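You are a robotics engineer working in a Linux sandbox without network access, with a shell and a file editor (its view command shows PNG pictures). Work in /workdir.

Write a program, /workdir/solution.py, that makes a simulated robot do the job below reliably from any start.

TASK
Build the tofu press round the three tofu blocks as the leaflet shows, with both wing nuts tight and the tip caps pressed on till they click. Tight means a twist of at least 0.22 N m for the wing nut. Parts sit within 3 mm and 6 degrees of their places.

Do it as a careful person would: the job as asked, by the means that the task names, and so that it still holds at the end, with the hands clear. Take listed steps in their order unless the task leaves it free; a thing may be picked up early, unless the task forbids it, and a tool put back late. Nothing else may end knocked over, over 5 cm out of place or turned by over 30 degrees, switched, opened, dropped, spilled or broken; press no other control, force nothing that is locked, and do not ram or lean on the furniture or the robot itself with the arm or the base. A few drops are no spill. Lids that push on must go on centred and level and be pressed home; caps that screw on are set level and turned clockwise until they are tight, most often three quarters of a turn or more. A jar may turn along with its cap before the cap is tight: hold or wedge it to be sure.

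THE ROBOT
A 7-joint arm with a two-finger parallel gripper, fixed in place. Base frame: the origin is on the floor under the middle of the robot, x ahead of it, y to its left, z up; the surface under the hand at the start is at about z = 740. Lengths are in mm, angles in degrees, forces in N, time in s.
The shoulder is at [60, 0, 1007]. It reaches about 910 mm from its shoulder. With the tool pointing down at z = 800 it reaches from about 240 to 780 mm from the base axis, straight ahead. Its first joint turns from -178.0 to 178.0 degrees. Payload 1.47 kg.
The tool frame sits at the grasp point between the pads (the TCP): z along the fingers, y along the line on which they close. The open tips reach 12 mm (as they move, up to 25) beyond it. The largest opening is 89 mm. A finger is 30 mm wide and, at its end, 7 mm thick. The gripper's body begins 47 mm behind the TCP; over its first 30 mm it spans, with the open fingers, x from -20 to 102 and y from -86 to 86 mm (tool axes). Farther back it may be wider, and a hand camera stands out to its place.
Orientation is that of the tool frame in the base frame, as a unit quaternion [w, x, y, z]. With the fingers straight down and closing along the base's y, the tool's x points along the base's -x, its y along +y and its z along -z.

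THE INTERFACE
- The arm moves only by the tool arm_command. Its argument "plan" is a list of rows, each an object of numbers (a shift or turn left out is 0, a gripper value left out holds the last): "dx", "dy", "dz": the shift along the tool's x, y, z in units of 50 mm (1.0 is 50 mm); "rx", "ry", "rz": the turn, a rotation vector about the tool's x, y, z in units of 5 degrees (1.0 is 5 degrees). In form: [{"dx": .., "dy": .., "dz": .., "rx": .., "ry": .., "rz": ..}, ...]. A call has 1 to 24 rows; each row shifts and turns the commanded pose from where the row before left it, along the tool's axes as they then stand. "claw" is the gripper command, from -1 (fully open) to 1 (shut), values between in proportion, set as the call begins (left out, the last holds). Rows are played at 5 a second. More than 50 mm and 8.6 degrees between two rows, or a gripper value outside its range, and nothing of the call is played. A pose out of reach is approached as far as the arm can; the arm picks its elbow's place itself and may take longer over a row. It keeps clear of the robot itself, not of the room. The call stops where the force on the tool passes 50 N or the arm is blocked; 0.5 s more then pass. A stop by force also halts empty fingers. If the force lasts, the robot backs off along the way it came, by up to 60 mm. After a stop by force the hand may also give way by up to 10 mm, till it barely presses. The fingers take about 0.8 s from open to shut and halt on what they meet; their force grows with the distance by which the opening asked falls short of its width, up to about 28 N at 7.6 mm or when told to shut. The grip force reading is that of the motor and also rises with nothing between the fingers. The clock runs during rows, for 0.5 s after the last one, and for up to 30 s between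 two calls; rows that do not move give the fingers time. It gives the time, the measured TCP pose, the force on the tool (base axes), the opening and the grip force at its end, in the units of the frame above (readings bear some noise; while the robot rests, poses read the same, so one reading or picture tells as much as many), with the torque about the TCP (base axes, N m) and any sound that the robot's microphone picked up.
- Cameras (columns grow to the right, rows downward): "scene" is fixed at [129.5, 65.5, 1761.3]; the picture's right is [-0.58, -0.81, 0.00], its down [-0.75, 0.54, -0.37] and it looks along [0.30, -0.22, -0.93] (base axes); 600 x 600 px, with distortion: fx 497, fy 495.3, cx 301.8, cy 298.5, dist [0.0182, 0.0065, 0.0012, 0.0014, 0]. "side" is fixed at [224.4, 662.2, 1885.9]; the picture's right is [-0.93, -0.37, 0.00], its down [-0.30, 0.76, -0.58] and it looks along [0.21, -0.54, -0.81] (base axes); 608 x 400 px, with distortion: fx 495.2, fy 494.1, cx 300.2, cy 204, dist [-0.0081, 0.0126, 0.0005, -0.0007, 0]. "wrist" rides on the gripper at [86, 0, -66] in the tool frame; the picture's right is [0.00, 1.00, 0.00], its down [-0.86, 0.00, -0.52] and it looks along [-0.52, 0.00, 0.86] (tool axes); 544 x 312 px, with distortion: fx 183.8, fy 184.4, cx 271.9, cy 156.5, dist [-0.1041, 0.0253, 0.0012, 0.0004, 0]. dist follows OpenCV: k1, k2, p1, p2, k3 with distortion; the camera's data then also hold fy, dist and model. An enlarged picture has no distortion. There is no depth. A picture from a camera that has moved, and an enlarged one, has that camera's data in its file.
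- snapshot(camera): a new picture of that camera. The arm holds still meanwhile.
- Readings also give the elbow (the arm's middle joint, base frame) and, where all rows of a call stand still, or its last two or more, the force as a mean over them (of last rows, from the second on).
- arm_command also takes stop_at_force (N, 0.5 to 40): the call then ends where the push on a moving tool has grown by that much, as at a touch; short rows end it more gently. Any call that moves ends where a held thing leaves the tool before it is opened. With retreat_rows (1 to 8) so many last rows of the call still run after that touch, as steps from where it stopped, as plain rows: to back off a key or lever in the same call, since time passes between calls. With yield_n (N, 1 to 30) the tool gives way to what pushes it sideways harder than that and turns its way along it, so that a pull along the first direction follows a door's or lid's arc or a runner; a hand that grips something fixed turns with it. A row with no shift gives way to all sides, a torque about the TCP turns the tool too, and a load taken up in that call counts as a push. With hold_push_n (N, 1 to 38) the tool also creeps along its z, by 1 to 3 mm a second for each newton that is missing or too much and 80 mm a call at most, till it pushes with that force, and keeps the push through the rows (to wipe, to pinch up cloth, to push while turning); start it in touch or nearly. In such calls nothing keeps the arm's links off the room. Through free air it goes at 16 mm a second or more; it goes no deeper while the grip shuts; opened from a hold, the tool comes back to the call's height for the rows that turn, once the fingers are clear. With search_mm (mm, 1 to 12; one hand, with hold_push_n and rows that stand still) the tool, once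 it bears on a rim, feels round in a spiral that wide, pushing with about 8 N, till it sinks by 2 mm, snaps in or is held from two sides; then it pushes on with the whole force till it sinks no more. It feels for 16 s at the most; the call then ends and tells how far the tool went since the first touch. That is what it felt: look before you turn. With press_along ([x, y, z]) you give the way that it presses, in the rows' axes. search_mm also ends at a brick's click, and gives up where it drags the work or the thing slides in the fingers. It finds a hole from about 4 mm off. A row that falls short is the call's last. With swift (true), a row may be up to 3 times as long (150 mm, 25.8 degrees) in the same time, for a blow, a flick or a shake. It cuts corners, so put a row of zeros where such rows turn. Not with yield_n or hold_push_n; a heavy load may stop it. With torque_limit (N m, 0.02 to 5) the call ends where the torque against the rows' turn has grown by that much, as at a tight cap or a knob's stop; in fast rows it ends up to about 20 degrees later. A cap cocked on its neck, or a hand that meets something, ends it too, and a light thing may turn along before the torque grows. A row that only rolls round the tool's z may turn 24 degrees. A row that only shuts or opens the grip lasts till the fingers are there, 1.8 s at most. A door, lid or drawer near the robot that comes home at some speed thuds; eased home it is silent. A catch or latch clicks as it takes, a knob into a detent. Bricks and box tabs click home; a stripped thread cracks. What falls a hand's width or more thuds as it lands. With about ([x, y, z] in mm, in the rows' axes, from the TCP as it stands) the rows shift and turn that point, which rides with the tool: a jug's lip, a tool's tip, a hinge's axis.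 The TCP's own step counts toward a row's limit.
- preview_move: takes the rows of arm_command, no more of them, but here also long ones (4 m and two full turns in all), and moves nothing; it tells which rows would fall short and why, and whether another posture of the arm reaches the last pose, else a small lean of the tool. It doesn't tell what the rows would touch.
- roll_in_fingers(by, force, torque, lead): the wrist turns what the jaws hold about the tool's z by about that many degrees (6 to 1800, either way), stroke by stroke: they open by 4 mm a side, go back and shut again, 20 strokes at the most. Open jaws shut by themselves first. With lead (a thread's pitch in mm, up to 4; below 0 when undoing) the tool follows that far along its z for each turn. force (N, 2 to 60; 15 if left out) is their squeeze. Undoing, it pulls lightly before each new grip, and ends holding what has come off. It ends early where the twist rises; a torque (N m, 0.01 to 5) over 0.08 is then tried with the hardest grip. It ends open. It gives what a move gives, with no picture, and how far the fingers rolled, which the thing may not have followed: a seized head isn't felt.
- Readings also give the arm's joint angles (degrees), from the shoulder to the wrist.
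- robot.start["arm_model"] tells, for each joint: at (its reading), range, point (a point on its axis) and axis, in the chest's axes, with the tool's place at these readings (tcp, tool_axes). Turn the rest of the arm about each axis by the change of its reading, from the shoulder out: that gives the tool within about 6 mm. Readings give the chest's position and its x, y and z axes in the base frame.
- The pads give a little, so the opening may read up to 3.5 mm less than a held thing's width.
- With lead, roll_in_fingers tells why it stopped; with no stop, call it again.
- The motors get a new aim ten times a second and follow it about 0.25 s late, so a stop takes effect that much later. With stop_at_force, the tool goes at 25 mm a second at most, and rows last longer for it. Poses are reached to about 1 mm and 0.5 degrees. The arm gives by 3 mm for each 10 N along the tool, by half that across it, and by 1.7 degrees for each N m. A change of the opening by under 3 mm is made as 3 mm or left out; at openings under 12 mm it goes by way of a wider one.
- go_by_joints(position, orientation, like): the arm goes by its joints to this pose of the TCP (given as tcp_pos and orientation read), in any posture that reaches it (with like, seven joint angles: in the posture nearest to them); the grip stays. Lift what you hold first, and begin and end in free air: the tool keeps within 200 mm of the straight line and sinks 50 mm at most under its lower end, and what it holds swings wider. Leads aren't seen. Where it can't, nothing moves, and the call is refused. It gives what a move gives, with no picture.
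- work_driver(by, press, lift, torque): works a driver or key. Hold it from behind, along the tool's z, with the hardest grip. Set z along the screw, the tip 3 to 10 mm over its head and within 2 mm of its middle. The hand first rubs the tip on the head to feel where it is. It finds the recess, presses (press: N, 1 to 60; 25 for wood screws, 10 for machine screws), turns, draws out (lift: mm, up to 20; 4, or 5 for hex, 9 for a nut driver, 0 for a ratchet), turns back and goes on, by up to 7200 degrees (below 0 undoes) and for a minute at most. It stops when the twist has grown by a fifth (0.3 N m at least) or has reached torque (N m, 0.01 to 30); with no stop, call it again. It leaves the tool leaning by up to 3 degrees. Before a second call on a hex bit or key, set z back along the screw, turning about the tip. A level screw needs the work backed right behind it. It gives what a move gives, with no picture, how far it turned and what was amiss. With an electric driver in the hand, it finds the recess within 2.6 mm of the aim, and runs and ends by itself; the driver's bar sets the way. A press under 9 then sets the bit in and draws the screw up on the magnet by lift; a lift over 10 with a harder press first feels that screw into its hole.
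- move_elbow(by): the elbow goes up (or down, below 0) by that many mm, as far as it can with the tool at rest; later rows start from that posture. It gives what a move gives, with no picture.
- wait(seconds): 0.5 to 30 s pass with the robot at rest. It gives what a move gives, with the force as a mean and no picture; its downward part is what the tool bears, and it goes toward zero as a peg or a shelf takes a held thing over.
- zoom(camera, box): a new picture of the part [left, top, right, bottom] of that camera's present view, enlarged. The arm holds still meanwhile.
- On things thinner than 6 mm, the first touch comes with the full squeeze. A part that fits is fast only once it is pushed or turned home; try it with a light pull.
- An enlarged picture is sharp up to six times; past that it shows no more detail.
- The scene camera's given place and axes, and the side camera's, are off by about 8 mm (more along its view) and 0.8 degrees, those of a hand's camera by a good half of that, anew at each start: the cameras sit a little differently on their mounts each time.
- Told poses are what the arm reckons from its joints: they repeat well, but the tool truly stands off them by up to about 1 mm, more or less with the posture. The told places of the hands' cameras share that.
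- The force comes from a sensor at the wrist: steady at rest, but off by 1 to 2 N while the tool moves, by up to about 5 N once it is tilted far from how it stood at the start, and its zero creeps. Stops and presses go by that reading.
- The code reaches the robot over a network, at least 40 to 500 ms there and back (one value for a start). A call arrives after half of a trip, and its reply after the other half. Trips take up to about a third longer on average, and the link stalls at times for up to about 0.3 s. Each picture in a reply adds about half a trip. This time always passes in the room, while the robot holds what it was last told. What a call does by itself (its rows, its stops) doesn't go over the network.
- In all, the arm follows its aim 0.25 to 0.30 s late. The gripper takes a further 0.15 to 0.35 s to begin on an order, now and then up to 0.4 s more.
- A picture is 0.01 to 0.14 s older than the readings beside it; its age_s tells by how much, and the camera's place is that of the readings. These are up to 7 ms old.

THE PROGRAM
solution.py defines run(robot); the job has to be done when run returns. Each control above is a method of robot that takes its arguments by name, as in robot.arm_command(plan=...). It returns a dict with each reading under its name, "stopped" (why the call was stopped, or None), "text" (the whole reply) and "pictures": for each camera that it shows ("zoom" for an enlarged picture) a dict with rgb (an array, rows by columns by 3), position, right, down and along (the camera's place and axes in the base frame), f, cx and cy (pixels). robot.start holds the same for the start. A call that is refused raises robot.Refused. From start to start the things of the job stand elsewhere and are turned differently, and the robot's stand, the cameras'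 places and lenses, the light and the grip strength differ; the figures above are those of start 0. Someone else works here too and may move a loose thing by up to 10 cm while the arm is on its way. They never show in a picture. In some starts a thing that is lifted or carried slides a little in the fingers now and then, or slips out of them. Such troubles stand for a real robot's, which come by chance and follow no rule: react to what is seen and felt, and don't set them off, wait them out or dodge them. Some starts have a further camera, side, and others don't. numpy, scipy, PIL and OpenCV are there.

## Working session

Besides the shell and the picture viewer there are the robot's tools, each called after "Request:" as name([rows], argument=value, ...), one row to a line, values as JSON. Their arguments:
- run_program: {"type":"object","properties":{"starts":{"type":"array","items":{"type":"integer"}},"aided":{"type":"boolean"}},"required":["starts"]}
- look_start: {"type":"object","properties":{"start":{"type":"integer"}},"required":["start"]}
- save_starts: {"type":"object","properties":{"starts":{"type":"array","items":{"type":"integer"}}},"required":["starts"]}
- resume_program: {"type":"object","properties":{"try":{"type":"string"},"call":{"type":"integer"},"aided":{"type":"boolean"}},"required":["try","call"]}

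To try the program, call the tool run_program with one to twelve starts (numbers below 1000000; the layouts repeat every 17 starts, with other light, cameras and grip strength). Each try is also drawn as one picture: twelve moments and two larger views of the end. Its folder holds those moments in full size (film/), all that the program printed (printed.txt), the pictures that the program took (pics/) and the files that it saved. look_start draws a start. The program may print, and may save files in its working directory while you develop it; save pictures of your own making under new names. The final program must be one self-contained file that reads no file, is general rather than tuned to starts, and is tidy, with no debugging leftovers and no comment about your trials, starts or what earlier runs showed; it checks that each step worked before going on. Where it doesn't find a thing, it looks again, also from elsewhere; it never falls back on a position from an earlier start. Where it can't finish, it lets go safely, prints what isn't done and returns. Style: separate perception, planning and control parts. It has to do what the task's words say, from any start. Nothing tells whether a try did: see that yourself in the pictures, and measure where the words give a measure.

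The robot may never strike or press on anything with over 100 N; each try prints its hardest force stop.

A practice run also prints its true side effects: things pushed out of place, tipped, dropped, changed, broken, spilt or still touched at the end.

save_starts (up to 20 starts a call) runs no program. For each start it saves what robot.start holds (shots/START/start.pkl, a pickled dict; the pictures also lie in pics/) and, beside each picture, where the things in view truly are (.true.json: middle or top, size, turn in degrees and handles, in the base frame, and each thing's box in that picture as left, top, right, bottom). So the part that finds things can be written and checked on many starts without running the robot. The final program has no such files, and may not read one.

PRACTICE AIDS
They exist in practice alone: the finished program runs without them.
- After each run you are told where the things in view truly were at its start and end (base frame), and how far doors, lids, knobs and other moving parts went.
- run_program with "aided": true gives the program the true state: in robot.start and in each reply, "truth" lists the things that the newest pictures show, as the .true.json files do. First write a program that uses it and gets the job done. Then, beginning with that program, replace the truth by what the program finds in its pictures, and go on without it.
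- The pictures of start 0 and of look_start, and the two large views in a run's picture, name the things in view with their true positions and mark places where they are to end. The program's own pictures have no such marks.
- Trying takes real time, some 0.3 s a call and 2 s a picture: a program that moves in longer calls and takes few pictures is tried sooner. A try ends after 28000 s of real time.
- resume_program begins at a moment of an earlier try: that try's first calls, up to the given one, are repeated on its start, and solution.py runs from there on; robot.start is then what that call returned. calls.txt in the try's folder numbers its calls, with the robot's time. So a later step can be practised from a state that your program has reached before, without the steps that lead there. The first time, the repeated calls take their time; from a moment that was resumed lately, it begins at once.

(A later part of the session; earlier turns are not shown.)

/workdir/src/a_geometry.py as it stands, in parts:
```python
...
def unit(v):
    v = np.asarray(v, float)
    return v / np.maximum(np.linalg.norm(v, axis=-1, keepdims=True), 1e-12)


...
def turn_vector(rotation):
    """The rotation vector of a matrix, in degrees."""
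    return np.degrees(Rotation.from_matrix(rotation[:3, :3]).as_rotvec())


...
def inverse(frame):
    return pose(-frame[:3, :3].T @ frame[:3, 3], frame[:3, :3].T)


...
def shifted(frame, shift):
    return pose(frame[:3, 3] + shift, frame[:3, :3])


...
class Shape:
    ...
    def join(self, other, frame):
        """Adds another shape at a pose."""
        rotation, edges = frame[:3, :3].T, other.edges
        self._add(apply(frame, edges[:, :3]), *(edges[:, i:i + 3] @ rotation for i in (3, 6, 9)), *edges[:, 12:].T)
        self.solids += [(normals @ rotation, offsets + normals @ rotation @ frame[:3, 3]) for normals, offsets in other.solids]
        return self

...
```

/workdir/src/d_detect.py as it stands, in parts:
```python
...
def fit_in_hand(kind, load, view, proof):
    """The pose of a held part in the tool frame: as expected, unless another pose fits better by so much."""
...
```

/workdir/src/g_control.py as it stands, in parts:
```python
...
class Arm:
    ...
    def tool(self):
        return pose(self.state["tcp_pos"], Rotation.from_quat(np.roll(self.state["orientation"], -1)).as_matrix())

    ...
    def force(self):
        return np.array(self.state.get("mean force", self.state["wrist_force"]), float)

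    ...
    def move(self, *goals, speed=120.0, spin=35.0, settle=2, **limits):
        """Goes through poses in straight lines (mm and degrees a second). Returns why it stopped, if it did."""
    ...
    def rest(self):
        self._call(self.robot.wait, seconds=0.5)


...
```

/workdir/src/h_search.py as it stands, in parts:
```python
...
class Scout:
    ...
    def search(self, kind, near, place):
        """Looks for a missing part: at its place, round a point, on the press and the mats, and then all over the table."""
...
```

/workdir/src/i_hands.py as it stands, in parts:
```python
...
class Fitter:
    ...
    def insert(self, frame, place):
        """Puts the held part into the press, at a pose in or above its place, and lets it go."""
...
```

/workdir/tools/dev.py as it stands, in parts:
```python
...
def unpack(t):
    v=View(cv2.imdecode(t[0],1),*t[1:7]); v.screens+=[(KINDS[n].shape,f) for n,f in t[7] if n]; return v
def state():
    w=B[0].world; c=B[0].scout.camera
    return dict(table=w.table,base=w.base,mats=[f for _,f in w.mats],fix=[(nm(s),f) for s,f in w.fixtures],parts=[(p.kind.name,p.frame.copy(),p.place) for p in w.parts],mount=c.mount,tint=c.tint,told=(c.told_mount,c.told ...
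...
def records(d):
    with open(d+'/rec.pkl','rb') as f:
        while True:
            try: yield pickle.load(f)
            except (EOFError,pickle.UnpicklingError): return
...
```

```bash
cd /workdir && grep -n "follow" runs/034_start153/log.txt; sed -n '/^== cross bar/,/^== nylon/p' runs/034_start153/log.txt | awk '/^  #/{n=substr($1,2)+0; if(n>650&&n<716) next; if(n>732) next} {print}' | sed 's/STOP stopped in row/STOP/; s/the force on the tool changed by.*//' | cut -c1-150 | head -70
```

```text
678: follow 0.44 d[ 39.25 -16.92   0.53] r[-0.    0.   -5.66]
699: follow 0.43 d[ 0.03 -0.25  0.07] r[ 0.   -0.   -0.09]
== cross bar [0. 0.]
  #606 go_  t945 [319.4,106.2,951.8] F[-0.4,-0.3,0.0] T-0.09 w88.8 g0.0  
  #607 wai  t946 [319.4,106.3,951.6] F[-0.44,-0.36,0.27] T-0.1 w88.8 g0.0  
  #609 go_  t951 [185.9,252.1,910.8] F[-1.1,-0.9,0.5] T0.07 w88.8 g0.0  
  #610 wai  t953 [186.1,252.1,910.8] F[-1.24,-0.76,0.51] T0.06 w88.8 g0.0  
 inspect cross bar 0.05 (299.6 173.3 759.8 y-72.6 t22.8) moved 13.4
 find cross bar (279.2 169.1 747.1 y95.7 t0.0)0.65 1s
 plan cross bar (272.5 211.2 773.7 y95.0 t9.4v) load[-40.    -0.    30.67] w28 open42 1.8s
  #612 arm1 {'claw': 0.05} t958 [186.1,252.1,910.8] F[-1.25,-0.75,0.55] T0.06 w42.0 g0.1  
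  #613 go_  t962 [270.2,212.8,793.0] F[-0.8,-0.6,0.5] T-0.04 w42.0 g0.0  
  #614 wai  t963 [270.1,212.8,793.0] F[-0.7,-0.43,0.49] T-0.05 w42.0 g0.0  
 glance d[ 0.2   0.16 -0.  ] r[-0.    0.    0.02]
  #616 arm3 {'stop_at_force': 4} t965 [270.9,211.9,779.5] F[-0.9,-0.5,0.5] T-0.04 w42.0 g0.2  
  #617 arm6 {'stop_at_force': 4} t967 [271.6,210.9,773.9] F[-0.67,-0.41,0.3] T-0.04 w42.0 g0.0  
  #618 arm1 {'claw': 1.0} t969 [271.5,210.8,773.9] F[-0.91,-0.53,0.59] T-0.06 w28.4 g27.7  
  #619 arm5  t971 [272.1,210.9,799.2] F[-0.76,-0.35,-1.52] T-0.04 w28.4 g28.5  
  #620 wai  t972 [272.0,210.8,799.1] F[-0.75,-0.31,-1.64] T-0.04 w28.4 g27.4  
 held cross bar 0.51 d[ 0.05 -0.33  0.  ] r[0.   0.02 0.07] 0.1s
  #624 arm24  t979 [495.4,115.9,817.9] F[-0.7,-0.2,-1.7] T-0.05 w28.4 g27.9  
  #625 arm18  t984 [586.1,-74.5,932.4] F[-0.37,-0.17,-1.74] T-0.06 w28.4 g28.0  
 carried True [ 14.  19. -25. 100.   7.  68. -17.]
  #626 wai  t985 [586.1,-74.5,932.4] F[-0.31,-0.08,-1.58] T-0.06 w28.4 g28.1  
 held cross bar 0.55 d[ 0.04 -0.33  0.  ] r[0.   0.06 0.08] 0.1s
 base d[-0.44  0.19  0.  ] r[0.   0.01 0.02]
  #633 arm4  t990 [585.1,-75.8,931.3] F[-0.58,-0.08,-1.47] T-0.06 w28.4 g28.1  
  #634 arm4  t991 [585.0,-75.1,931.2] F[-0.49,-0.16,-1.64] T-0.05 w28.4 g27.8  
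  #635 arm4  t993 [584.3,-75.8,931.2] F[-0.47,-0.26,-1.62] T-0.06 w28.4 g27.9  
 settle d[-0.47  0.31  0.39] r[0.03 0.15 0.2 ]
  #636 arm24 {'stop_at_force': 3} t998 [584.8,-75.5,903.1] F[1.4,-0.4,-4.3] T-0.04 w28.4 g28.0 STOP 22: 
  #637 arm4  t1000 [584.8,-75.6,903.3] F[3.1,-0.67,-10.03] T-0.2 w28.1 g27.9  
  #638 arm24 {'stop_at_force': 3} t1002 [584.7,-75.3,903.3] F[0.0,-0.3,-2.0] T-0.07 w28.1 g27.6 STOP 6: 
  #639 arm4  t1003 [584.7,-75.3,903.4] F[4.33,-0.25,-8.51] T0.16 w28.1 g27.7  
  #640 arm24 {'stop_at_force': 3} t1005 [584.7,-75.7,902.8] F[1.0,0.0,-2.7] T-0.11 w28.1 g27.3 STOP 5: 
  #641 arm4  t1007 [584.7,-75.7,903.0] F[3.1,-0.92,-7.71] T0.18 w28.1 g27.6  
  #642 arm24 {'stop_at_force': 3} t1008 [584.7,-75.7,901.5] F[1.1,-0.5,-4.4] T0.06 w28.1 g27.8 STOP 5: 
 feel cross bar h27.0 calls 7 at [ -0.4    0.22 132.76] aim [ -0.43   0.19 106.  ]
  #643 arm3  t1010 [584.7,-75.7,901.6] F[4.4,-1.01,-11.56] T0.05 w28.1 g27.7  
  #644 wai  t1011 [584.7,-75.7,901.7] F[4.42,-0.98,-11.77] T0.05 w28.1 g27.6  
 held cross bar 0.62 d[0.96 0.26 6.22] r[-0.    5.2  -0.09] 0.6s
 base d[-0.4   0.61  0.  ] r[ 0.    0.01 -0.03]
 feel cross bar h26.8 calls 19 at [ -0.91   0.38 132.55] aim [ -0.39   0.61 106.  ]
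 held cross bar 0.64 d[ 1.41 -0.06  4.63] r[0.03 4.9  0.06] 0.6s
 base d[0.25 0.77 0.  ] r[0.   0.01 0.03]
  #716 arm24 {'stop_at_force': 3} t1110 [590.8,-74.8,900.4] F[-5.9,0.6,-0.8] T-0.09 w28.1 g28.3 STOP 8: 
  #717 arm4  t1112 [590.6,-74.7,901.9] F[-8.29,2.84,-2.27] T-0.08 w28.1 g28.1  
  #718 arm21 {'stop_at_force': 3} t1115 [591.8,-74.5,891.6] F[-4.4,0.5,-0.9] T-0.1 w28.1 g28.0 STOP 11: 
  #719 arm4  t1117 [591.5,-74.7,894.2] F[-4.49,2.84,-2.31] T-0.1 w28.1 g27.9  
  #720 arm14 {'stop_at_force': 3} t1118 [591.9,-74.8,892.7] F[-4.7,1.5,-0.9] T-0.09 w28.1 g28.0 STOP 5: 
  #721 arm4  t1120 [591.5,-75.0,895.1] F[-4.23,3.43,-1.69] T-0.07 w28.1 g27.9  
  #722 arm15 {'stop_at_force': 3} t1122 [591.8,-74.8,893.1] F[-2.7,2.0,-1.9] T-0.03 w28.1 g27.8 STOP 5: 
 feel cross bar h15.3 calls 43 at [  2.22   0.1  120.78] aim [  0.26   0.77 106.  ]
  #723 arm3  t1123 [591.3,-74.6,896.7] F[-3.24,3.33,-2.08] T-0.06 w28.1 g27.9  
  #724 wai  t1124 [591.3,-74.6,896.7] F[-3.14,3.32,-2.16] T-0.06 w28.1 g28.5  
 held cross bar 0.69 d[ 0.11 -0.    2.28] r[0.03 1.88 0.01] 0.1s
 SETBACK the cross bar does not go in
  #728 arm7  t1128 [590.1,-77.8,936.5] F[-2.39,-0.02,-20.0] T-0.05 w28.1 g27.4  
  #729 arm20  t1130 [596.9,-126.2,951.0] F[-0.5,-0.2,0.4] T-0.05 w0.0 g21.4 STOP 6: the held thing left the tool; the commanded pose is now the measur
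 carried False [  4.  32. -23.  76.   8.  90. -14.]
  #730 wai  t1131 [596.9,-126.2,950.9] F[-0.38,-0.06,0.47] T-0.06 w0.0 g21.3  
 SETBACK the cross bar has slipped
  #731 arm24 {'stop_at_force': 2.5} t1137 [596.8,-126.1,880.3] F[-0.3,0.3,0.5] T-0.03 w0.0 g21.5  
  #732 arm24 {'stop_at_force': 2.5} t1140 [597.0,-125.9,847.9] F[-0.6,0.2,1.1] T-0.03 w0.0 g21.9 STOP 13: 
 follow 0.44 d[ 39.25 -16.92   0.53] r[-0.    0.   -5.66]
== cross bar [0. 0.]
 inspect cross bar 0.12 (552.3 -123.7 815.1 y176.4 t22.1) moved 48.0
 inspect cross bar 0.11 (553.1 -121.0 820.1 y176.0 t21.8) moved 51.9
 SETBACK the cross bar has moved
 SETBACK a move was refused (it found no way there; nothing moved)
 follow 0.43 d[ 0.03 -0.25  0.07] r[ 0.   -0.   -0.09]
== search cross bar [ 549.57 -122.47  815.6 ]
```

```bash
cd /workdir && sed -n 1,70p src/b_parts.py | grep -n -i -E "post|SHOULDER|THREAD" ; grep -n "def bar_shape" -A8 src/b_parts.py; python - <<'E'
import glob,re,numpy as np
for d in sorted(glob.glob('runs/02[5-9]*')+glob.glob('runs/03*')):
    try: T=open(d+'/log.txt').read()
    except: continue
    m=re.search(r' plan cross bar [^\n]*load\[(.*?)\](.*?) feel cross bar (h\S+) calls (\d+)',T,re.S)
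    if not m: continue
    L=m[2].split(' settle'); F=lambda l:np.array(re.search(r'F\[(.*?)\]',l)[1].split(','),float)
    idle=F(L[0].strip().split('\n')[-1]); fs=[F(l)-idle for l in L[1].split('\n') if l.startswith('  #')]
    ex=re.search(r'examine cross bar (.*)',T)
    if int(m[4])>2 or abs(float(m[1].split()[0]))>0 or max(np.abs(f).max() for f in fs)>1.3: print(d[-3:],m[1],m[3],m[4],*[f.round(1) for f in fs[:2]],ex and ex[1])
E
```

```text
12:FLOOR, POST_X, SHOULDER, POST_TOP = 16.0, 98.0, 100.0, 150.0
14:TOFU_SIZE, THREAD_PITCH, MAT_THICKNESS = np.array([31.0, 50.0, 42.0]), 1.25, 10.0
50:        x = side * POST_X
51:        shape.rod(x, 0, 6.9, FLOOR, SHOULDER, 0.4).ring((x, 0, SHOULDER - 0.4), 6.9, 90, 0, 0.3)
52:        shape.rod(x, 0, 3.9, SHOULDER, POST_TOP - 1).ring((x, 0, POST_TOP), 3.0, 90, 90)
85:def bar_shape():
86-    shape = Shape(4).box((-113, -14, -6), (113, 14, 6), 0.4)
87-    for side, face in itertools.product((-1, 1), repeat=2):
88-        shape.ring((side * POST_X, 0, 6 * face), 4.7, 90 * face, 90 * face)
89-    return shape
90-
91-
92-def washer_shape():
93-    shape = Shape(2).rod(0, 0, 12.05, -3.5, 3.5).block((-8, -8, -4), (8, 8, 4))
125  0.   -0.   20.56 h0.8 6 [-0.4 -0.1  0. ] [-0.2  0.1  0. ] 0.61 d[-0.31 -0.35 -0.19] a0.1
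126  0.   -0.   20.56 h0.9 4 [-0.7 -0.6  0.1] [ 0.  -0.1  0. ] 0.68 d[ 0.63 -0.68 -0.15] a0.2
127 -12.    -0.    27.13 h0.7 2 [ 0.7  0.1 -0.3] [-0.2  0.   1.2] 0.76 d[-0.05  0.01 -0.02] a0.5
128  0.   -0.   21.65 h4.0 8 [-1.9  0.9  0.4] [-0.2  0.1  0. ] 0.58 d[ 0.64 -0.64  0.57] a0.6
130 -12.    -0.    26.06 h0.2 2 [ 0.1  0.  -0.1] [0.1 0.3 0.3] 0.70 d[-0.14 -0.4  -0.41] a0.2
133  0.   -0.   20.56 h19.4 8 [-0.3 -0.1  0.2] [0.1 0.1 0.1] 0.67 d[ 0.51  0.53 -0.52] a0.2
135  0.   -0.   20.56 h0.2 2 [-0.4 -0.1 -0. ] [-0.1  0.1  1.5] 0.66 d[-0.88 -0.19 -0.05] a0.5
137  0.   -0.   20.56 h12.2 8 [ 0.5  0.  -0.1] [ 0.1 -0.2  0.9] 0.71 d[ 0.24 -0.54 -0.21] a0.5
139  0.   -0.   20.56 h12.9 8 [-0.5  0.1  0.3] [-0.3  0.1  0. ] 0.58 d[-0.45 -0.5   0.34] a0.5
138  0.   -0.   20.56 h0.7 4 [-0.4  0.   0.3] [-0.3 -0.1  0.6] 0.66 d[ 0.4  -0.78 -0.21] a0.3
144 -24.    -0.    27.09 h0.2 2 [0.  0.1 0.1] [0.2 0.  0.4] 0.72 d[-0.16 -0.16 -0.3 ] a0.4
145  0.   -0.   21.65 h4.9 8 [-0.1  0.1  0.2] [-0.3 -1.2 -0.7] 0.59 d[-0.68 -0.41 -0.29] a0.3
146  0.   -0.   20.56 h0.8 2 [-0.1  0.3  0.1] [0.4 0.3 2. ] 0.57 d[ 0.14 -0.27 -0.39] a0.1
147 -12.    -0.    26.06 h0.0 2 [-0.1  0.1  0.1] [-0.   0.1  0.1] 0.65 d[ 0.29 -0.04 -0.75] a0.3
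150  0.   -0.   20.56 h2.4 8 [-0.4  0.3  0. ] [ 0.  -0.   0.2] 0.61 d[0.24 0.22 0.39] a0.3
153 -40.    -0.    30.67 h27.0 7 [ 1.9 -0.1 -2.7] [ 3.6 -0.4 -8.4] 0.69 d[ 0.47  1.1  -0.15] a0.2
154  0.   -0.   20.56 h45.7 7 [ 1.5  0.1 -0.6] [ 2.9  0.5 -0.8] 0.66 d[ 0.52  0.43 -0.19] a0.2
157  0.   -0.   26.06 h0.0 4 [-0.  -0.   0.2] [-0.  -0.2  0.2] 0.72 d[-0.66  0.17 -0.12] a0.4
```

```bash
cd /workdir && cat > tools/bar.py <<'E'
import glob,re,sys,numpy as np
for a in sys.argv[1:]:
    d=sorted(glob.glob(f'/workdir/runs/*{a}'))[-1]; T=open(d+'/log.txt').read()
    T=T[T.index(' plan cross bar'):]; T=T[:T.index('examine cross bar')] if 'examine cross bar' in T else T; i=T.index(' settle')
    V=lambda l,p:np.array(re.search(p+r'\[(.*?)\]',l)[1].split(','),float)
    l0=T[:i].strip().split('\n')[-1]; print(a,T[i:].split('\n')[0]); out=[]
    for l in T[i:].split('\n')[1:40]:
        if 'claw' in l: break
        if l.startswith('  #'): out.append(('v' if 'stop_at' in l else '^')+('!' if 'STOP' in l else '')+','.join(f'{x:.1f}' for x in V(l,r't\d+ ')-V(l0,r't\d+ '))+' F'+','.join(f'{x:.1f}' for x in V(l,'F')-V(l0,'F')))
        elif 'held' in l: out.append(re.sub(' +',' ',l))
    print('  '+' | '.join(out))
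E
python tools/bar.py 154 133 137 139
```

```text
154  settle d[ 0.13  0.12 -0.56] r[-0.25  0.03 -0.02]
  v!0.2,-0.2,-15.4 F1.5,0.1,-0.6 | ^0.1,-0.6,-12.1 F2.9,0.5,-0.8 | v!0.2,-0.5,-13.1 F2.9,-0.1,-0.9 | ^-0.1,-0.5,-10.6 F3.1,0.2,-1.5 | v!0.0,-0.3,-13.7 F4.0,0.6,-2.0 | ^0.5,-0.4,-10.1 F2.6,-1.5,-0.3 | v!0.5,-0.1,-11.9 F2.5,-0.9,-0.7 | ^0.3,-0.1,-8.2 F2.6,-1.9,-1.0 | ^0.3,-0.1,-8.2 F2.5,-1.9,-0.9 |  held cross bar 0.60 d[-0.05 -0.02 -0. ] r[ 0. -0.11 -0.02] 0.1s | ^0.3,-0.3,-8.6 F2.8,-3.0,-0.5 | v!0.6,-0.3,-10.0 F2.6,-1.6,-1.2 | ^-2.7,2.1,-6.6 F-0.1,0.1,0.3 | v!-2.5,2.0,-7.3 F0.1,0.1,-0.1 | ^0.5,-0.1,-3.9 F0.1,0.3,0.0 | v0.5,-0.8,-36.8 F0.0,0.4,0.3 | v!0.5,-0.4,-56.5 F0.3,0.5,-0.0
133  settle d[ 0.23  0.24 -0.29] r[ 0.04 -0.06  0.23]
  v-0.7,-0.6,-33.5 F-0.3,-0.1,0.2 | v!-0.7,-0.3,-44.8 F0.1,0.1,0.1 | ^-0.8,0.2,-42.1 F-1.7,-1.9,0.1 | v!-0.9,0.2,-42.1 F-0.3,-1.0,0.1 | ^-0.5,-0.2,-39.5 F-1.9,-0.7,-0.4 | v!-0.2,-0.7,-40.2 F-1.3,-0.5,0.2 | ^-0.4,-0.2,-38.0 F-2.0,-3.0,-0.4 | v!-0.7,0.1,-37.9 F-2.3,-2.1,-0.1 | ^-0.6,0.1,-35.4 F-2.8,-2.3,-1.0 | ^-0.6,0.1,-35.3 F-2.9,-2.3,-1.0 |  held cross bar 0.68 d[1.13 0.02 0.27] r[-0. 0.12 0.02] 0.1s | ^-1.0,0.1,-34.1 F-2.2,-2.4,-1.0 | v!-0.8,0.2,-34.2 F-1.1,-1.2,0.4 | ^-1.2,0.1,-31.8 F-0.6,-0.6,-0.3 | v!-1.2,0.1,-44.9 F-0.0,0.2,0.1 | ^-2.2,-0.2,-41.8 F0.6,-1.2,-0.3 | v!-2.2,-0.1,-45.0 F0.3,0.0,0.6 | ^-0.9,-0.5,-41.9 F-0.2,-0.1,-0.2 | v-1.8,-0.5,-57.1 F0.1,-0.0,0.3
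137  settle d[ 0.12 -0.51 -0.08] r[0.02 0.4  0.5 ]
  v-0.4,-0.7,-33.8 F0.5,0.0,-0.1 | v!-0.2,-0.4,-47.2 F0.1,-0.2,0.9 | ^-0.5,-0.7,-44.3 F1.9,-1.1,-0.4 | v!-0.5,-0.9,-46.0 F2.2,-1.9,-0.6 | ^-0.4,-0.5,-43.8 F3.1,-1.6,-1.1 | v!-0.5,-0.5,-44.9 F1.2,-0.9,-0.4 | ^0.5,0.2,-41.3 F1.5,-1.4,0.8 | v!0.3,0.2,-44.9 F1.1,-2.1,-0.6 | ^0.3,0.6,-40.1 F2.2,-2.1,-0.7 | ^0.3,0.6,-40.1 F2.2,-2.1,-0.8 |  held cross bar 0.66 d[ 0.06 0.02 -0. ] r[ 0. -0.06 -0.02] 0.1s | ^0.1,0.3,-39.7 F2.2,-1.4,0.1 | v!-0.5,-0.4,-41.3 F3.0,-1.2,-0.9 | ^-0.5,-0.7,-38.3 F2.8,-2.4,-1.2 | v!-0.2,-0.2,-40.2 F2.7,-1.7,-0.2 | ^-0.2,-0.1,-37.5 F2.4,-2.5,-0.8 | v!0.0,0.2,-39.3 F2.8,-1.4,-0.4 | ^-0.2,-0.1,-36.5 F2.5,-2.5,-0.9 | v!0.0,0.2,-36.9 F2.5,-2.1,0.1 | ^-0.4,-0.5,-33.5 F4.0,-1.6,-1.2 | v!-0.4,-0.5,-33.7 F3.3,-1.2,-1.3 | ^-0.6,-0.4,-31.3 F3.2,-0.9,-1.1 | v!-0.5,-0.2,-32.9 F1.2,-1.4,-0.7 | ^-0.2,0.4,-28.9 F2.3,-2.6,-0.5 | v!-0.3,0.2,-30.2 F2.4,-1.5,-0.7 | ^-0.6,-0.7,-27.4 F3.3,-2.0,-0.8 | v!-0.4,-0.5,-29.2 F3.5,-0.9,-1.2 | ^-0.6,-0.1,-25.8 F1.7,-2.2,-0.7 | v!-0.3,0.1,-26.4 F1.1,-1.3,-0.0 | ^-0.2,-0.1,-23.4 F2.1,-2.2,-0.9 | ^-0.2,0.0,-23.4 F2.1,-2.2,-0.9 |  held cross bar 0.66 d[ 0.18 0.11 -0.4 ] r[-0.01 -0.35 0.03] 0.1s | ^-0.1,0.6,-21.8 F2.1,-2.2,-0.7 | v!-0.5,0.2,-22.4 F1.9,-1.8,-0.3 | ^-0.5,0.6,-19.5 F2.8,-2.0,-0.6
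139  settle d[-0.25 -0.04 -0.14] r[0.04 0.21 0.12]
  v0.0,0.1,-33.3 F-0.5,0.1,0.3 | v!0.4,-0.3,-43.8 F-0.3,0.1,0.0 | ^-0.7,0.6,-40.9 F-0.3,0.0,-0.1 | v!-0.6,0.5,-44.1 F-0.3,0.0,0.1 | ^0.2,-0.2,-40.7 F-0.6,-0.4,-0.3 | v!0.2,-0.4,-43.7 F-0.0,-0.3,-0.1 | ^0.3,-0.4,-41.4 F-0.4,-0.0,-0.1 | v!0.4,-0.1,-44.2 F-0.2,-0.1,0.1 | ^0.6,-0.4,-40.4 F-0.4,-0.1,-0.2 | ^0.6,-0.4,-39.9 F-0.4,-0.1,-0.3 |  held cross bar 0.61 d[ 0.01 -0.26 0. ] r[-0. -0.03 0.01] 0.1s | ^0.6,-0.4,-40.0 F-0.3,-0.1,-0.3 | v!0.5,0.0,-44.2 F-0.5,-0.1,-0.2 | ^-0.3,-0.2,-41.1 F-0.4,-0.1,-0.3 | v-0.2,0.2,-56.1 F-0.7,-0.1,1.3
```

```bash
cd /workdir && for r in 034_start154 031_start137 031_start139 034_start153; do echo $r; sed -n '/plan cross bar/,/feel cross bar/p' runs/$r/log.txt | grep -A3 -B1 settle | cut -c1-110; grep -B3 "^== cross bar" runs/$r/log.txt | grep "#" | head -1 | cut -c1-10; done; cat > solution.py <<'E'
import sys; sys.path.insert(0,'/workdir/tools')
from dev import *
def run(robot):
    a=Arm(robot); t0=a.tool
    def show(n): print(n,(a.tool-t0)[:3,3],turn_vector(a.tool@inverse(t0)).round(1),'F',a.force.round(1),'T',a.state['torque'],a.state['stopped'] and 'STOP')
    print(robot.start['text'][:500])
    a.rest(); show('rest'); a.rest(); show('rest')
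    d=unit([2.2,-1.9,0]); e=np.cross(Z,d)
    for v in [d]*4+[-d]*6+[d]*2+[e]*3+[-e]*6+[e]*3:
        a.move(shifted(a.aim,0.5*v),speed=7); show('mv')
E
```

```text
034_start154
  #564 arm4  t983 [488.3,409.3,925.4] F[-0.21,-0.04,-1.59] T-0.01 w27.9 g28.2  
 settle d[ 0.13  0.12 -0.56] r[-0.25  0.03 -0.02]
  #565 arm24 {'stop_at_force': 3} t986 [488.5,409.1,910.0] F[1.3,0.1,-2.2] T-0.01 w27.9 g27.9 STOP stopped in 
  #566 arm4  t988 [488.4,408.7,913.3] F[2.7,0.48,-2.39] T0.02 w27.9 g28.0  
  #567 arm24 {'stop_at_force': 3} t990 [488.5,408.8,912.3] F[2.7,-0.1,-2.5] T0.03 w27.9 g27.8 STOP stopped in 
  #533 go_
031_start137
  #588 arm4  t782 [490.0,409.1,925.6] F[-0.55,0.76,-1.09] T-0.03 w28.0 g28.1  
 settle d[ 0.12 -0.51 -0.08] r[0.02 0.4  0.5 ]
  #589 arm24 {'stop_at_force': 3} t788 [489.6,408.4,891.8] F[-0.1,0.8,-1.2] T0.02 w28.0 g27.8  
  #590 arm19 {'stop_at_force': 3} t791 [489.8,408.7,878.4] F[-0.5,0.6,-0.2] T-0.01 w28.0 g27.9 STOP stopped in
  #591 arm4  t792 [489.5,408.4,881.3] F[1.36,-0.39,-1.47] T0.01 w28.0 g27.8  
  #556 go_
031_start139
  #653 arm4  t1016 [515.9,364.0,924.1] F[0.71,-0.71,-1.91] T-0.01 w28.8 g24.1  
 settle d[-0.25 -0.04 -0.14] r[0.04 0.21 0.12]
  #654 arm24 {'stop_at_force': 3} t1021 [515.9,364.1,890.8] F[0.2,-0.6,-1.6] T0.01 w28.4 g23.8  
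  #655 arm19 {'stop_at_force': 3} t1024 [516.3,363.7,880.3] F[0.4,-0.6,-1.9] T0.02 w28.4 g24.0 STOP stopped in
  #656 arm4  t1026 [515.2,364.6,883.2] F[0.36,-0.71,-2.02] T0.03 w28.4 g24.2  
  #620 go_
034_start153
  #635 arm4  t993 [584.3,-75.8,931.2] F[-0.47,-0.26,-1.62] T-0.06 w28.4 g27.9  
 settle d[-0.47  0.31  0.39] r[0.03 0.15 0.2 ]
  #636 arm24 {'stop_at_force': 3} t998 [584.8,-75.5,903.1] F[1.4,-0.4,-4.3] T-0.04 w28.4 g28.0 STOP stopped in
  #637 arm4  t1000 [584.8,-75.6,903.3] F[3.1,-0.67,-10.03] T-0.2 w28.1 g27.9  
  #638 arm24 {'stop_at_force': 3} t1002 [584.7,-75.3,903.3] F[0.0,-0.3,-2.0] T-0.07 w28.1 g27.6 STOP stopped i
  #603 go_
```

Request:
resume_program(try="031_start137", call=591)

```text
start 137: the program ran to its end; ended at 824 s after 26 calls; force stops 0; side effects: press bar is still touched; picture: runs/035_start137/film.png
truly, at the start (base frame, mm): tofu press base middle [490.0, 409.0, 815.0], turned 143.0 degrees; drain plate middle [580.0, 209.0, 755.0], turned -136.0 degrees; tofu block middle [677.0, 301.0, 771.0], turned 82.0 degrees; tofu block middle [768.0, 280.0, 761.0], turned -143.0 degrees; tofu block middle [704.0, 228.0, 771.0], turned 150.0 degrees; long wall middle [248.0, 640.0, 780.0], turned -37.0 degrees; short wall middle [177.0, 544.0, 780.0], turned -37.0 degrees; long wall middle [284.0, 688.0, 780.0], turned -37.0 degrees; short wall middle [213.0, 592.0, 780.0], turned -37.0 degrees; press block middle [730.0, 81.0, 766.0], turned 81.0 degrees; cross bar middle [201.0, 432.0, 761.0], turned 159.0 degrees; nylon washer middle [467.0, 100.0, 754.0], turned 170.0 degrees; nylon washer middle [532.0, 76.0, 754.0], turned -125.0 degrees; wing nut middle [682.0, 11.0, 760.0], turned 126.0 degrees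; tip cap middle [649.0, -35.0, 758.0], turned -94.0 degrees; wing nut middle [569.0, 103.0, 760.0], turned 115.0 degrees
truly, at the end (base frame, mm): tofu press base middle [490.0, 409.0, 815.0], turned 143.0 degrees; drain plate middle [489.0, 410.0, 761.0], turned 143.0 degrees; tofu block middle [516.0, 391.0, 787.0], turned 143.0 degrees; tofu block middle [463.0, 430.0, 787.0], turned 143.0 degrees; tofu block middle [489.0, 410.0, 787.0], turned 143.0 degrees; long wall middle [510.0, 437.0, 786.0], turned 143.0 degrees; short wall middle [536.0, 375.0, 786.0], turned -127.0 degrees; long wall middle [469.0, 383.0, 786.0], turned 143.0 degrees; short wall middle [444.0, 445.0, 786.0], turned -127.0 degrees; press block middle [490.0, 410.0, 824.0], turned -37.0 degrees; cross bar middle [489.0, 409.0, 860.0], turned -37.0 degrees; nylon washer middle [467.0, 100.0, 754.0], turned 170.0 degrees; nylon washer middle [532.0, 76.0, 754.0], turned -125.0 degrees; wing nut middle [682.0, 11.0, 760.0], turned 126.0 degrees; tip cap middle [649.0, -35.0, 758.0], turned -94.0 degrees; wing nut middle [569.0, 103.0, 760.0], turned 115.0 degrees
.0, 0.948, -0.318, 0.006]
wrist_force: [1.8, -0.6, -2.0]
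mean force: [1.36, -0.39, -1.47]
torque: [-0.06, -0.05, 0.01]
grip_width: 28.0
grasp_force: 28.1
joint angles: [69.4, 31.6, -31.8, 93.3, 17.9, 60.0, 69.6]
elbow: [153.0, 170.1, 1233.1]
joints allow a turn about the tool's z of: [120.0, -260.0]
chest position: [0.3, -0.0, 1007.0]
chest axes: [[1.0, 0.0, -0.0001], [0.0, 1.0, 0.0], [0.0001, 0.0, 1.0]]
rest [0. 0. 0.] [0. 0. 0.] F [ 1.6 -0.6 -1.9] T [-0.05, -0.09, 0.01] None
rest [0. 0. 0.] [0. 0. 0.] F [ 1.6 -0.6 -1.9] T [-0.09, -0.07, 0.02] None
mv [0.  0.  0.3] [0. 0. 0.] F [ 0.1  0.1 -1.4] T [-0.09, -0.09, -0.02] None
mv [0.  0.  0.3] [0. 0. 0.] F [-0.5  0.5 -1.2] T [-0.07, -0.11, -0.01] None
mv [0.  0.  0.3] [0. 0. 0.] F [-0.8  0.7 -1. ] T [-0.09, -0.13, -0.01] None
mv [ 1.2 -0.2  0.1] [0. 0. 0.] F [-0.8  0.6 -0.9] T [-0.11, -0.12, -0.02] None
mv [ 1.2 -0.2  0. ] [0. 0. 0.] F [-0.8  0.6 -0.9] T [-0.1, -0.13, -0.02] None
mv [ 0.1  0.1 -0.3] [0. 0. 0.] F [-0.7  0.6 -1. ] T [-0.09, -0.1, -0.02] None
mv [ 0.2  0.1 -0.2] [0. 0. 0.] F [-0.8  0.6 -1. ] T [-0.07, -0.12, -0.03] None
mv [ 0.1  0.3 -0.1] [ 0.  -0.  -0.1] F [ 1.  -0.7 -1.6] T [-0.06, -0.1, -0.04] None
mv [ 0.1  0.3 -0.1] [ 0.  -0.  -0.1] F [ 1.2 -1.  -1.6] T [-0.12, -0.08, -0.04] None
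mv [-0.1  0.1  0. ] [0. 0. 0.] F [ 2.7 -1.1 -2.2] T [-0.05, -0.08, 0.06] None
mv [0.  0.2 0. ] [ 0.  -0.  -0.1] F [ 1.7 -1.1 -1.9] T [-0.05, -0.07, -0.01] None
mv [0.  0.3 0. ] [ 0.  -0.  -0.1] F [ 1.6 -1.1 -1.8] T [-0.08, -0.1, -0.01] None
mv [0.4 0.6 0. ] [ 0.  -0.  -0.1] F [ 0.5 -1.3 -1.4] T [-0.06, -0.07, -0.09] None
mv [0.4 0.6 0. ] [ 0.  -0.  -0.1] F [ 0.5 -1.6 -1.4] T [-0.07, -0.1, -0.1] None
mv [ 0.8  1.3 -0.2] [-0.  -0.1 -0.1] F [ 0.5 -1.4 -0.7] T [-0.09, -0.17, -0.06] None
mv [0.6 1.  0. ] [-0.  -0.   0.1] F [ 1.9 -0.8 -1.4] T [-0.07, -0.14, 0.05] None
mv [0.6 1.  0. ] [-0.  -0.   0.1] F [ 1.9 -0.8 -1.4] T [-0.06, -0.15, 0.06] None
mv [0.4 0.8 0.2] [-0.   0.   0.1] F [ 2.1 -0.6 -1.6] T [-0.04, -0.12, 0.08] None
mv [0.4 0.8 0.2] [-0.   0.   0.1] F [ 2.2 -0.6 -1.7] T [-0.07, -0.11, 0.07] None
mv [-0.2 -0.1  0.5] [-0.1 -0.2  0. ] F [ 2.2 -0.4 -1.3] T [-0.05, -0.17, -0.01] None
mv [-0.2 -0.1  0.5] [-0.1 -0.2  0. ] F [ 1.8 -0.7 -0.9] T [-0.07, -0.15, 0.0] None
mv [-0.2 -0.1  0.5] [-0.1 -0.2  0. ] F [ 1.8 -0.7 -0.9] T [-0.06, -0.18, 0.02] None
mv [-0.3 -0.1  0.5] [-0.1 -0.2  0. ] F [ 1.8 -0.6 -0.9] T [-0.08, -0.19, 0.01] None
mv [-0.1  0.2  0.3] [-0.2 -0.2 -0.1] F [ 1.6 -1.6 -0.5] T [-0.14, -0.18, -0.06] None
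```

```bash
cd /workdir && cat > /tmp/h4.py <<'E'
import sys,glob; sys.path.insert(0,'/workdir/tools')
from dev import *
H=[]
for d in sorted(glob.glob('/workdir/runs/02[89]*')+glob.glob('/workdir/runs/03[1234]*')):
    H+=[(d[-3:],r) for r in records(d) if r['tag']=='held' and r['kind']=='cross bar']
pickle.dump(H,open('/tmp/bars.pkl','wb'))
for d,r in H:
    v=unpack(r['views'][-1]); k=fit_in_hand(BAR,r['load'],v,9); f=fit_in_hand(BAR,r['load'],v,-9); rv=turn_vector(f.frame@inverse(r['load']))
    if f.edges>k.edges+0.03 or d=='153': print(d,r['call'],f'{k.edges:.2f} {f.edges:.2f}',(f.frame[:3,3]-r['load'][:3,3]).round(1),rv[1].round(1))
print(len(H))
E
python /tmp/h4.py; grep -n "^#\|^ *6[23][0-9]" runs/034_start153/calls.txt | head -0; sed -n 636,637p runs/034_start153/calls.txt | cut -c1-300
```

```text
124 1403 0.54 0.71 [-0.5 -0.3  0.1] -0.7
124 1449 0.47 0.58 [-0.6 -0.9  0.8] 0.7
124 1455 0.54 0.64 [-0.8 -0.  -0.5] -0.5
125 556 0.52 0.67 [-0.8 -0.1  1.6] -0.6
125 562 0.59 0.74 [-0.5 -0.1  0.8] -0.3
127 592 0.58 0.68 [-0.1  0.   1.3] -0.3
127 598 0.62 0.72 [-0.2  0.   1. ] -0.3
128 621 0.35 0.55 [0.5 0.3 2.7] -0.5
128 627 0.52 0.59 [-0.2  0.1 -1.1] 0.7
128 645 0.42 0.52 [ 1.4 -0.  -0.5] -1.1
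129 567 0.64 0.71 [-0.5  0.2  0.9] -0.3
129 573 0.33 0.72 [-0.3  0.1  3.7] -0.6
130 549 0.70 0.77 [-0.8 -0.1  1. ] -0.2
131 640 0.61 0.71 [-0.4 -0.2  0.9] -0.2
131 646 0.62 0.70 [-0.6 -0.1  0.7] -0.2
132 592 0.63 0.73 [0.2 0.1 1.4] -0.9
133 722 0.60 0.72 [1.4 0.3 0.3] 0.1
133 728 0.54 0.68 [ 1.3 -0.   0.2] 0.1
133 747 0.58 0.68 [1.1 0.  0.3] 0.1
134 532 0.64 0.68 [0.6 0.4 0.7] -0.6
136 540 0.60 0.64 [-0.2 -0.2 -0.2] 0.1
137 576 0.58 0.75 [-0.7 -1.1  0.9] -0.8
137 627 0.59 0.66 [ 0.2  0.1 -0.4] -0.4
139 640 0.55 0.64 [0.5 0.6 0.9] -0.5
139 666 0.61 0.64 [ 0.  -0.3  0.6] -0.2
140 555 0.62 0.71 [-0.1 -0.6 -0.3] -0.5
140 561 0.66 0.76 [-0.4  0.  -0.4] -0.3
138 610 0.57 0.66 [0.7 0.3 1.6] -1.0
138 616 0.58 0.71 [0.4 0.  0.9] -0.5
142 555 0.65 0.69 [-0.7 -0.2  0.6] -0.7
145 644 0.42 0.61 [-0.1 -0.1  1.4] -0.1
145 668 0.34 0.53 [-1.1 -0.   1.3] -1.6
146 525 0.57 0.67 [-0.4  0.   0.9] 0.0
147 533 0.67 0.72 [-0.2  0.  -0.7] 0.3
149 675 0.54 0.70 [ 0.9 -0.1  0.8] -0.8
149 681 0.64 0.70 [ 0.   0.  -0.7] 0.3
150 639 0.62 0.67 [-0.2  0.2  0.9] -0.1
150 645 0.57 0.66 [0.  0.1 1. ] -0.2
150 664 0.61 0.68 [ 0.1 -0.2  0.5] 1.1
151 530 0.58 0.71 [-0.5  0.   1.1] -0.6
151 536 0.60 0.68 [-0.5  0.1  0.5] -0.2
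153 623 0.51 0.64 [-0.5 -0.3  1.5] -0.5
153 629 0.55 0.63 [-0.3 -0.2  1.1] -0.2
153 647 0.31 0.62 [1.  0.3 6.2] 5.2
153 675 0.32 0.64 [ 1.4 -0.1  4.6] 4.9
153 727 0.43 0.69 [ 0.1 -0.   2.3] 1.9
154 553 0.62 0.68 [-0.8 -0.1  0.1] -0.5
154 559 0.59 0.64 [-1.1  0.  -0.3] 0.0
154 576 0.60 0.63 [-1.  -0.  -0.1] 0.1
155 580 0.53 0.71 [ 0.2 -0.1  1.3] -0.3
156 663 0.62 0.73 [0.7 0.3 0.8] -0.3
156 669 0.64 0.70 [0.4 0.1 0.6] -0.3
157 572 0.65 0.71 [-3.2 -0.5  1. ] 0.1
157 578 0.70 0.73 [-1.5  0.2  1.1] -0.3
158 567 0.68 0.72 [-0.2  0.3  0.5] -0.1
158 573 0.21 0.64 [-0.2 -0.   6.7] -0.3
80
636 999.6 s arm_command
637 1001.7 s arm_command
```

```bash
cd /workdir && cat > tools/lat.py <<'E'
import glob,re,sys,numpy as np,collections
V=lambda l,p:np.array(re.search(p+r'\[(.*?)\]',l)[1].split(',')[:3],float); S=collections.defaultdict(list)
for d in sorted(sum((glob.glob('/workdir/runs/'+a+'*') for a in sys.argv[1:]),[])):
    try: L=open(d+'/log.txt').read().split('\n')
    except: continue
    idle=None
    for i,l in enumerate(L):
        if l.startswith(' settle'): idle=V(L[i-1],'F'); fs=[]; kind=None
        elif idle is None: continue
        elif l.startswith(' feel'): kind=l[6:l.index(' h')]
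        elif 'claw' in l or 'SETBACK' in l:
            if kind: f=np.array(fs); S[kind].append((len(f),d[-3:],np.linalg.norm(f[:,:2],axis=1).max(),f[:,2].min()))
            idle=None
        elif l.startswith('  #'): fs.append(V(l,'F')-idle)
for k,v in S.items(): print(k,len(v),' '.join(f'{d}:n{n},s{s:.1f},z{z:.1f}' for n,d,s,z in v if n>9 or (n>3 and (s>1.5 or z<-1.5))))
E
python tools/lat.py 028 029 031 032 033 034
```

```text
drain plate 41 124:n59,s2.2,z-0.2 124:n59,s0.9,z-0.1 124:n59,s0.8,z-0.3 124:n9,s3.2,z-1.1 124:n59,s0.7,z-0.2
tofu block 106 
long wall 69 124:n14,s0.8,z-0.5 128:n12,s1.0,z0.0 130:n8,s1.5,z-0.2 135:n28,s1.0,z-0.2 137:n22,s1.4,z0.1 137:n22,s2.0,z-0.0 138:n16,s0.7,z0.1 149:n26,s0.8,z0.1 152:n77,s0.6,z-0.1 157:n14,s1.0,z-0.1
short wall 68 124:n11,s1.0,z-0.0 129:n11,s0.8,z0.0 129:n6,s1.9,z-0.4 132:n4,s2.1,z0.0 145:n12,s0.8,z-0.3 145:n34,s2.3,z-1.0 152:n13,s0.5,z-0.3 158:n33,s1.8,z-0.8
press block 34 
cross bar 34 128:n14,s3.1,z-0.5 133:n18,s3.6,z-1.0 137:n45,s5.8,z-1.6 139:n14,s0.8,z-0.3 145:n12,s3.2,z-1.6 150:n14,s0.5,z-0.1 153:n77,s8.7,z-12.1 154:n16,s4.1,z-2.0
nylon washer 68 155:n30,s0.7,z-0.1
wing nut 68 148:n13,s3.0,z-1.1 154:n17,s7.4,z-2.6
tip cap 69 128:n59,s0.7,z-0.4 134:n7,s1.9,z-0.3 134:n7,s3.6,z-1.3
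```

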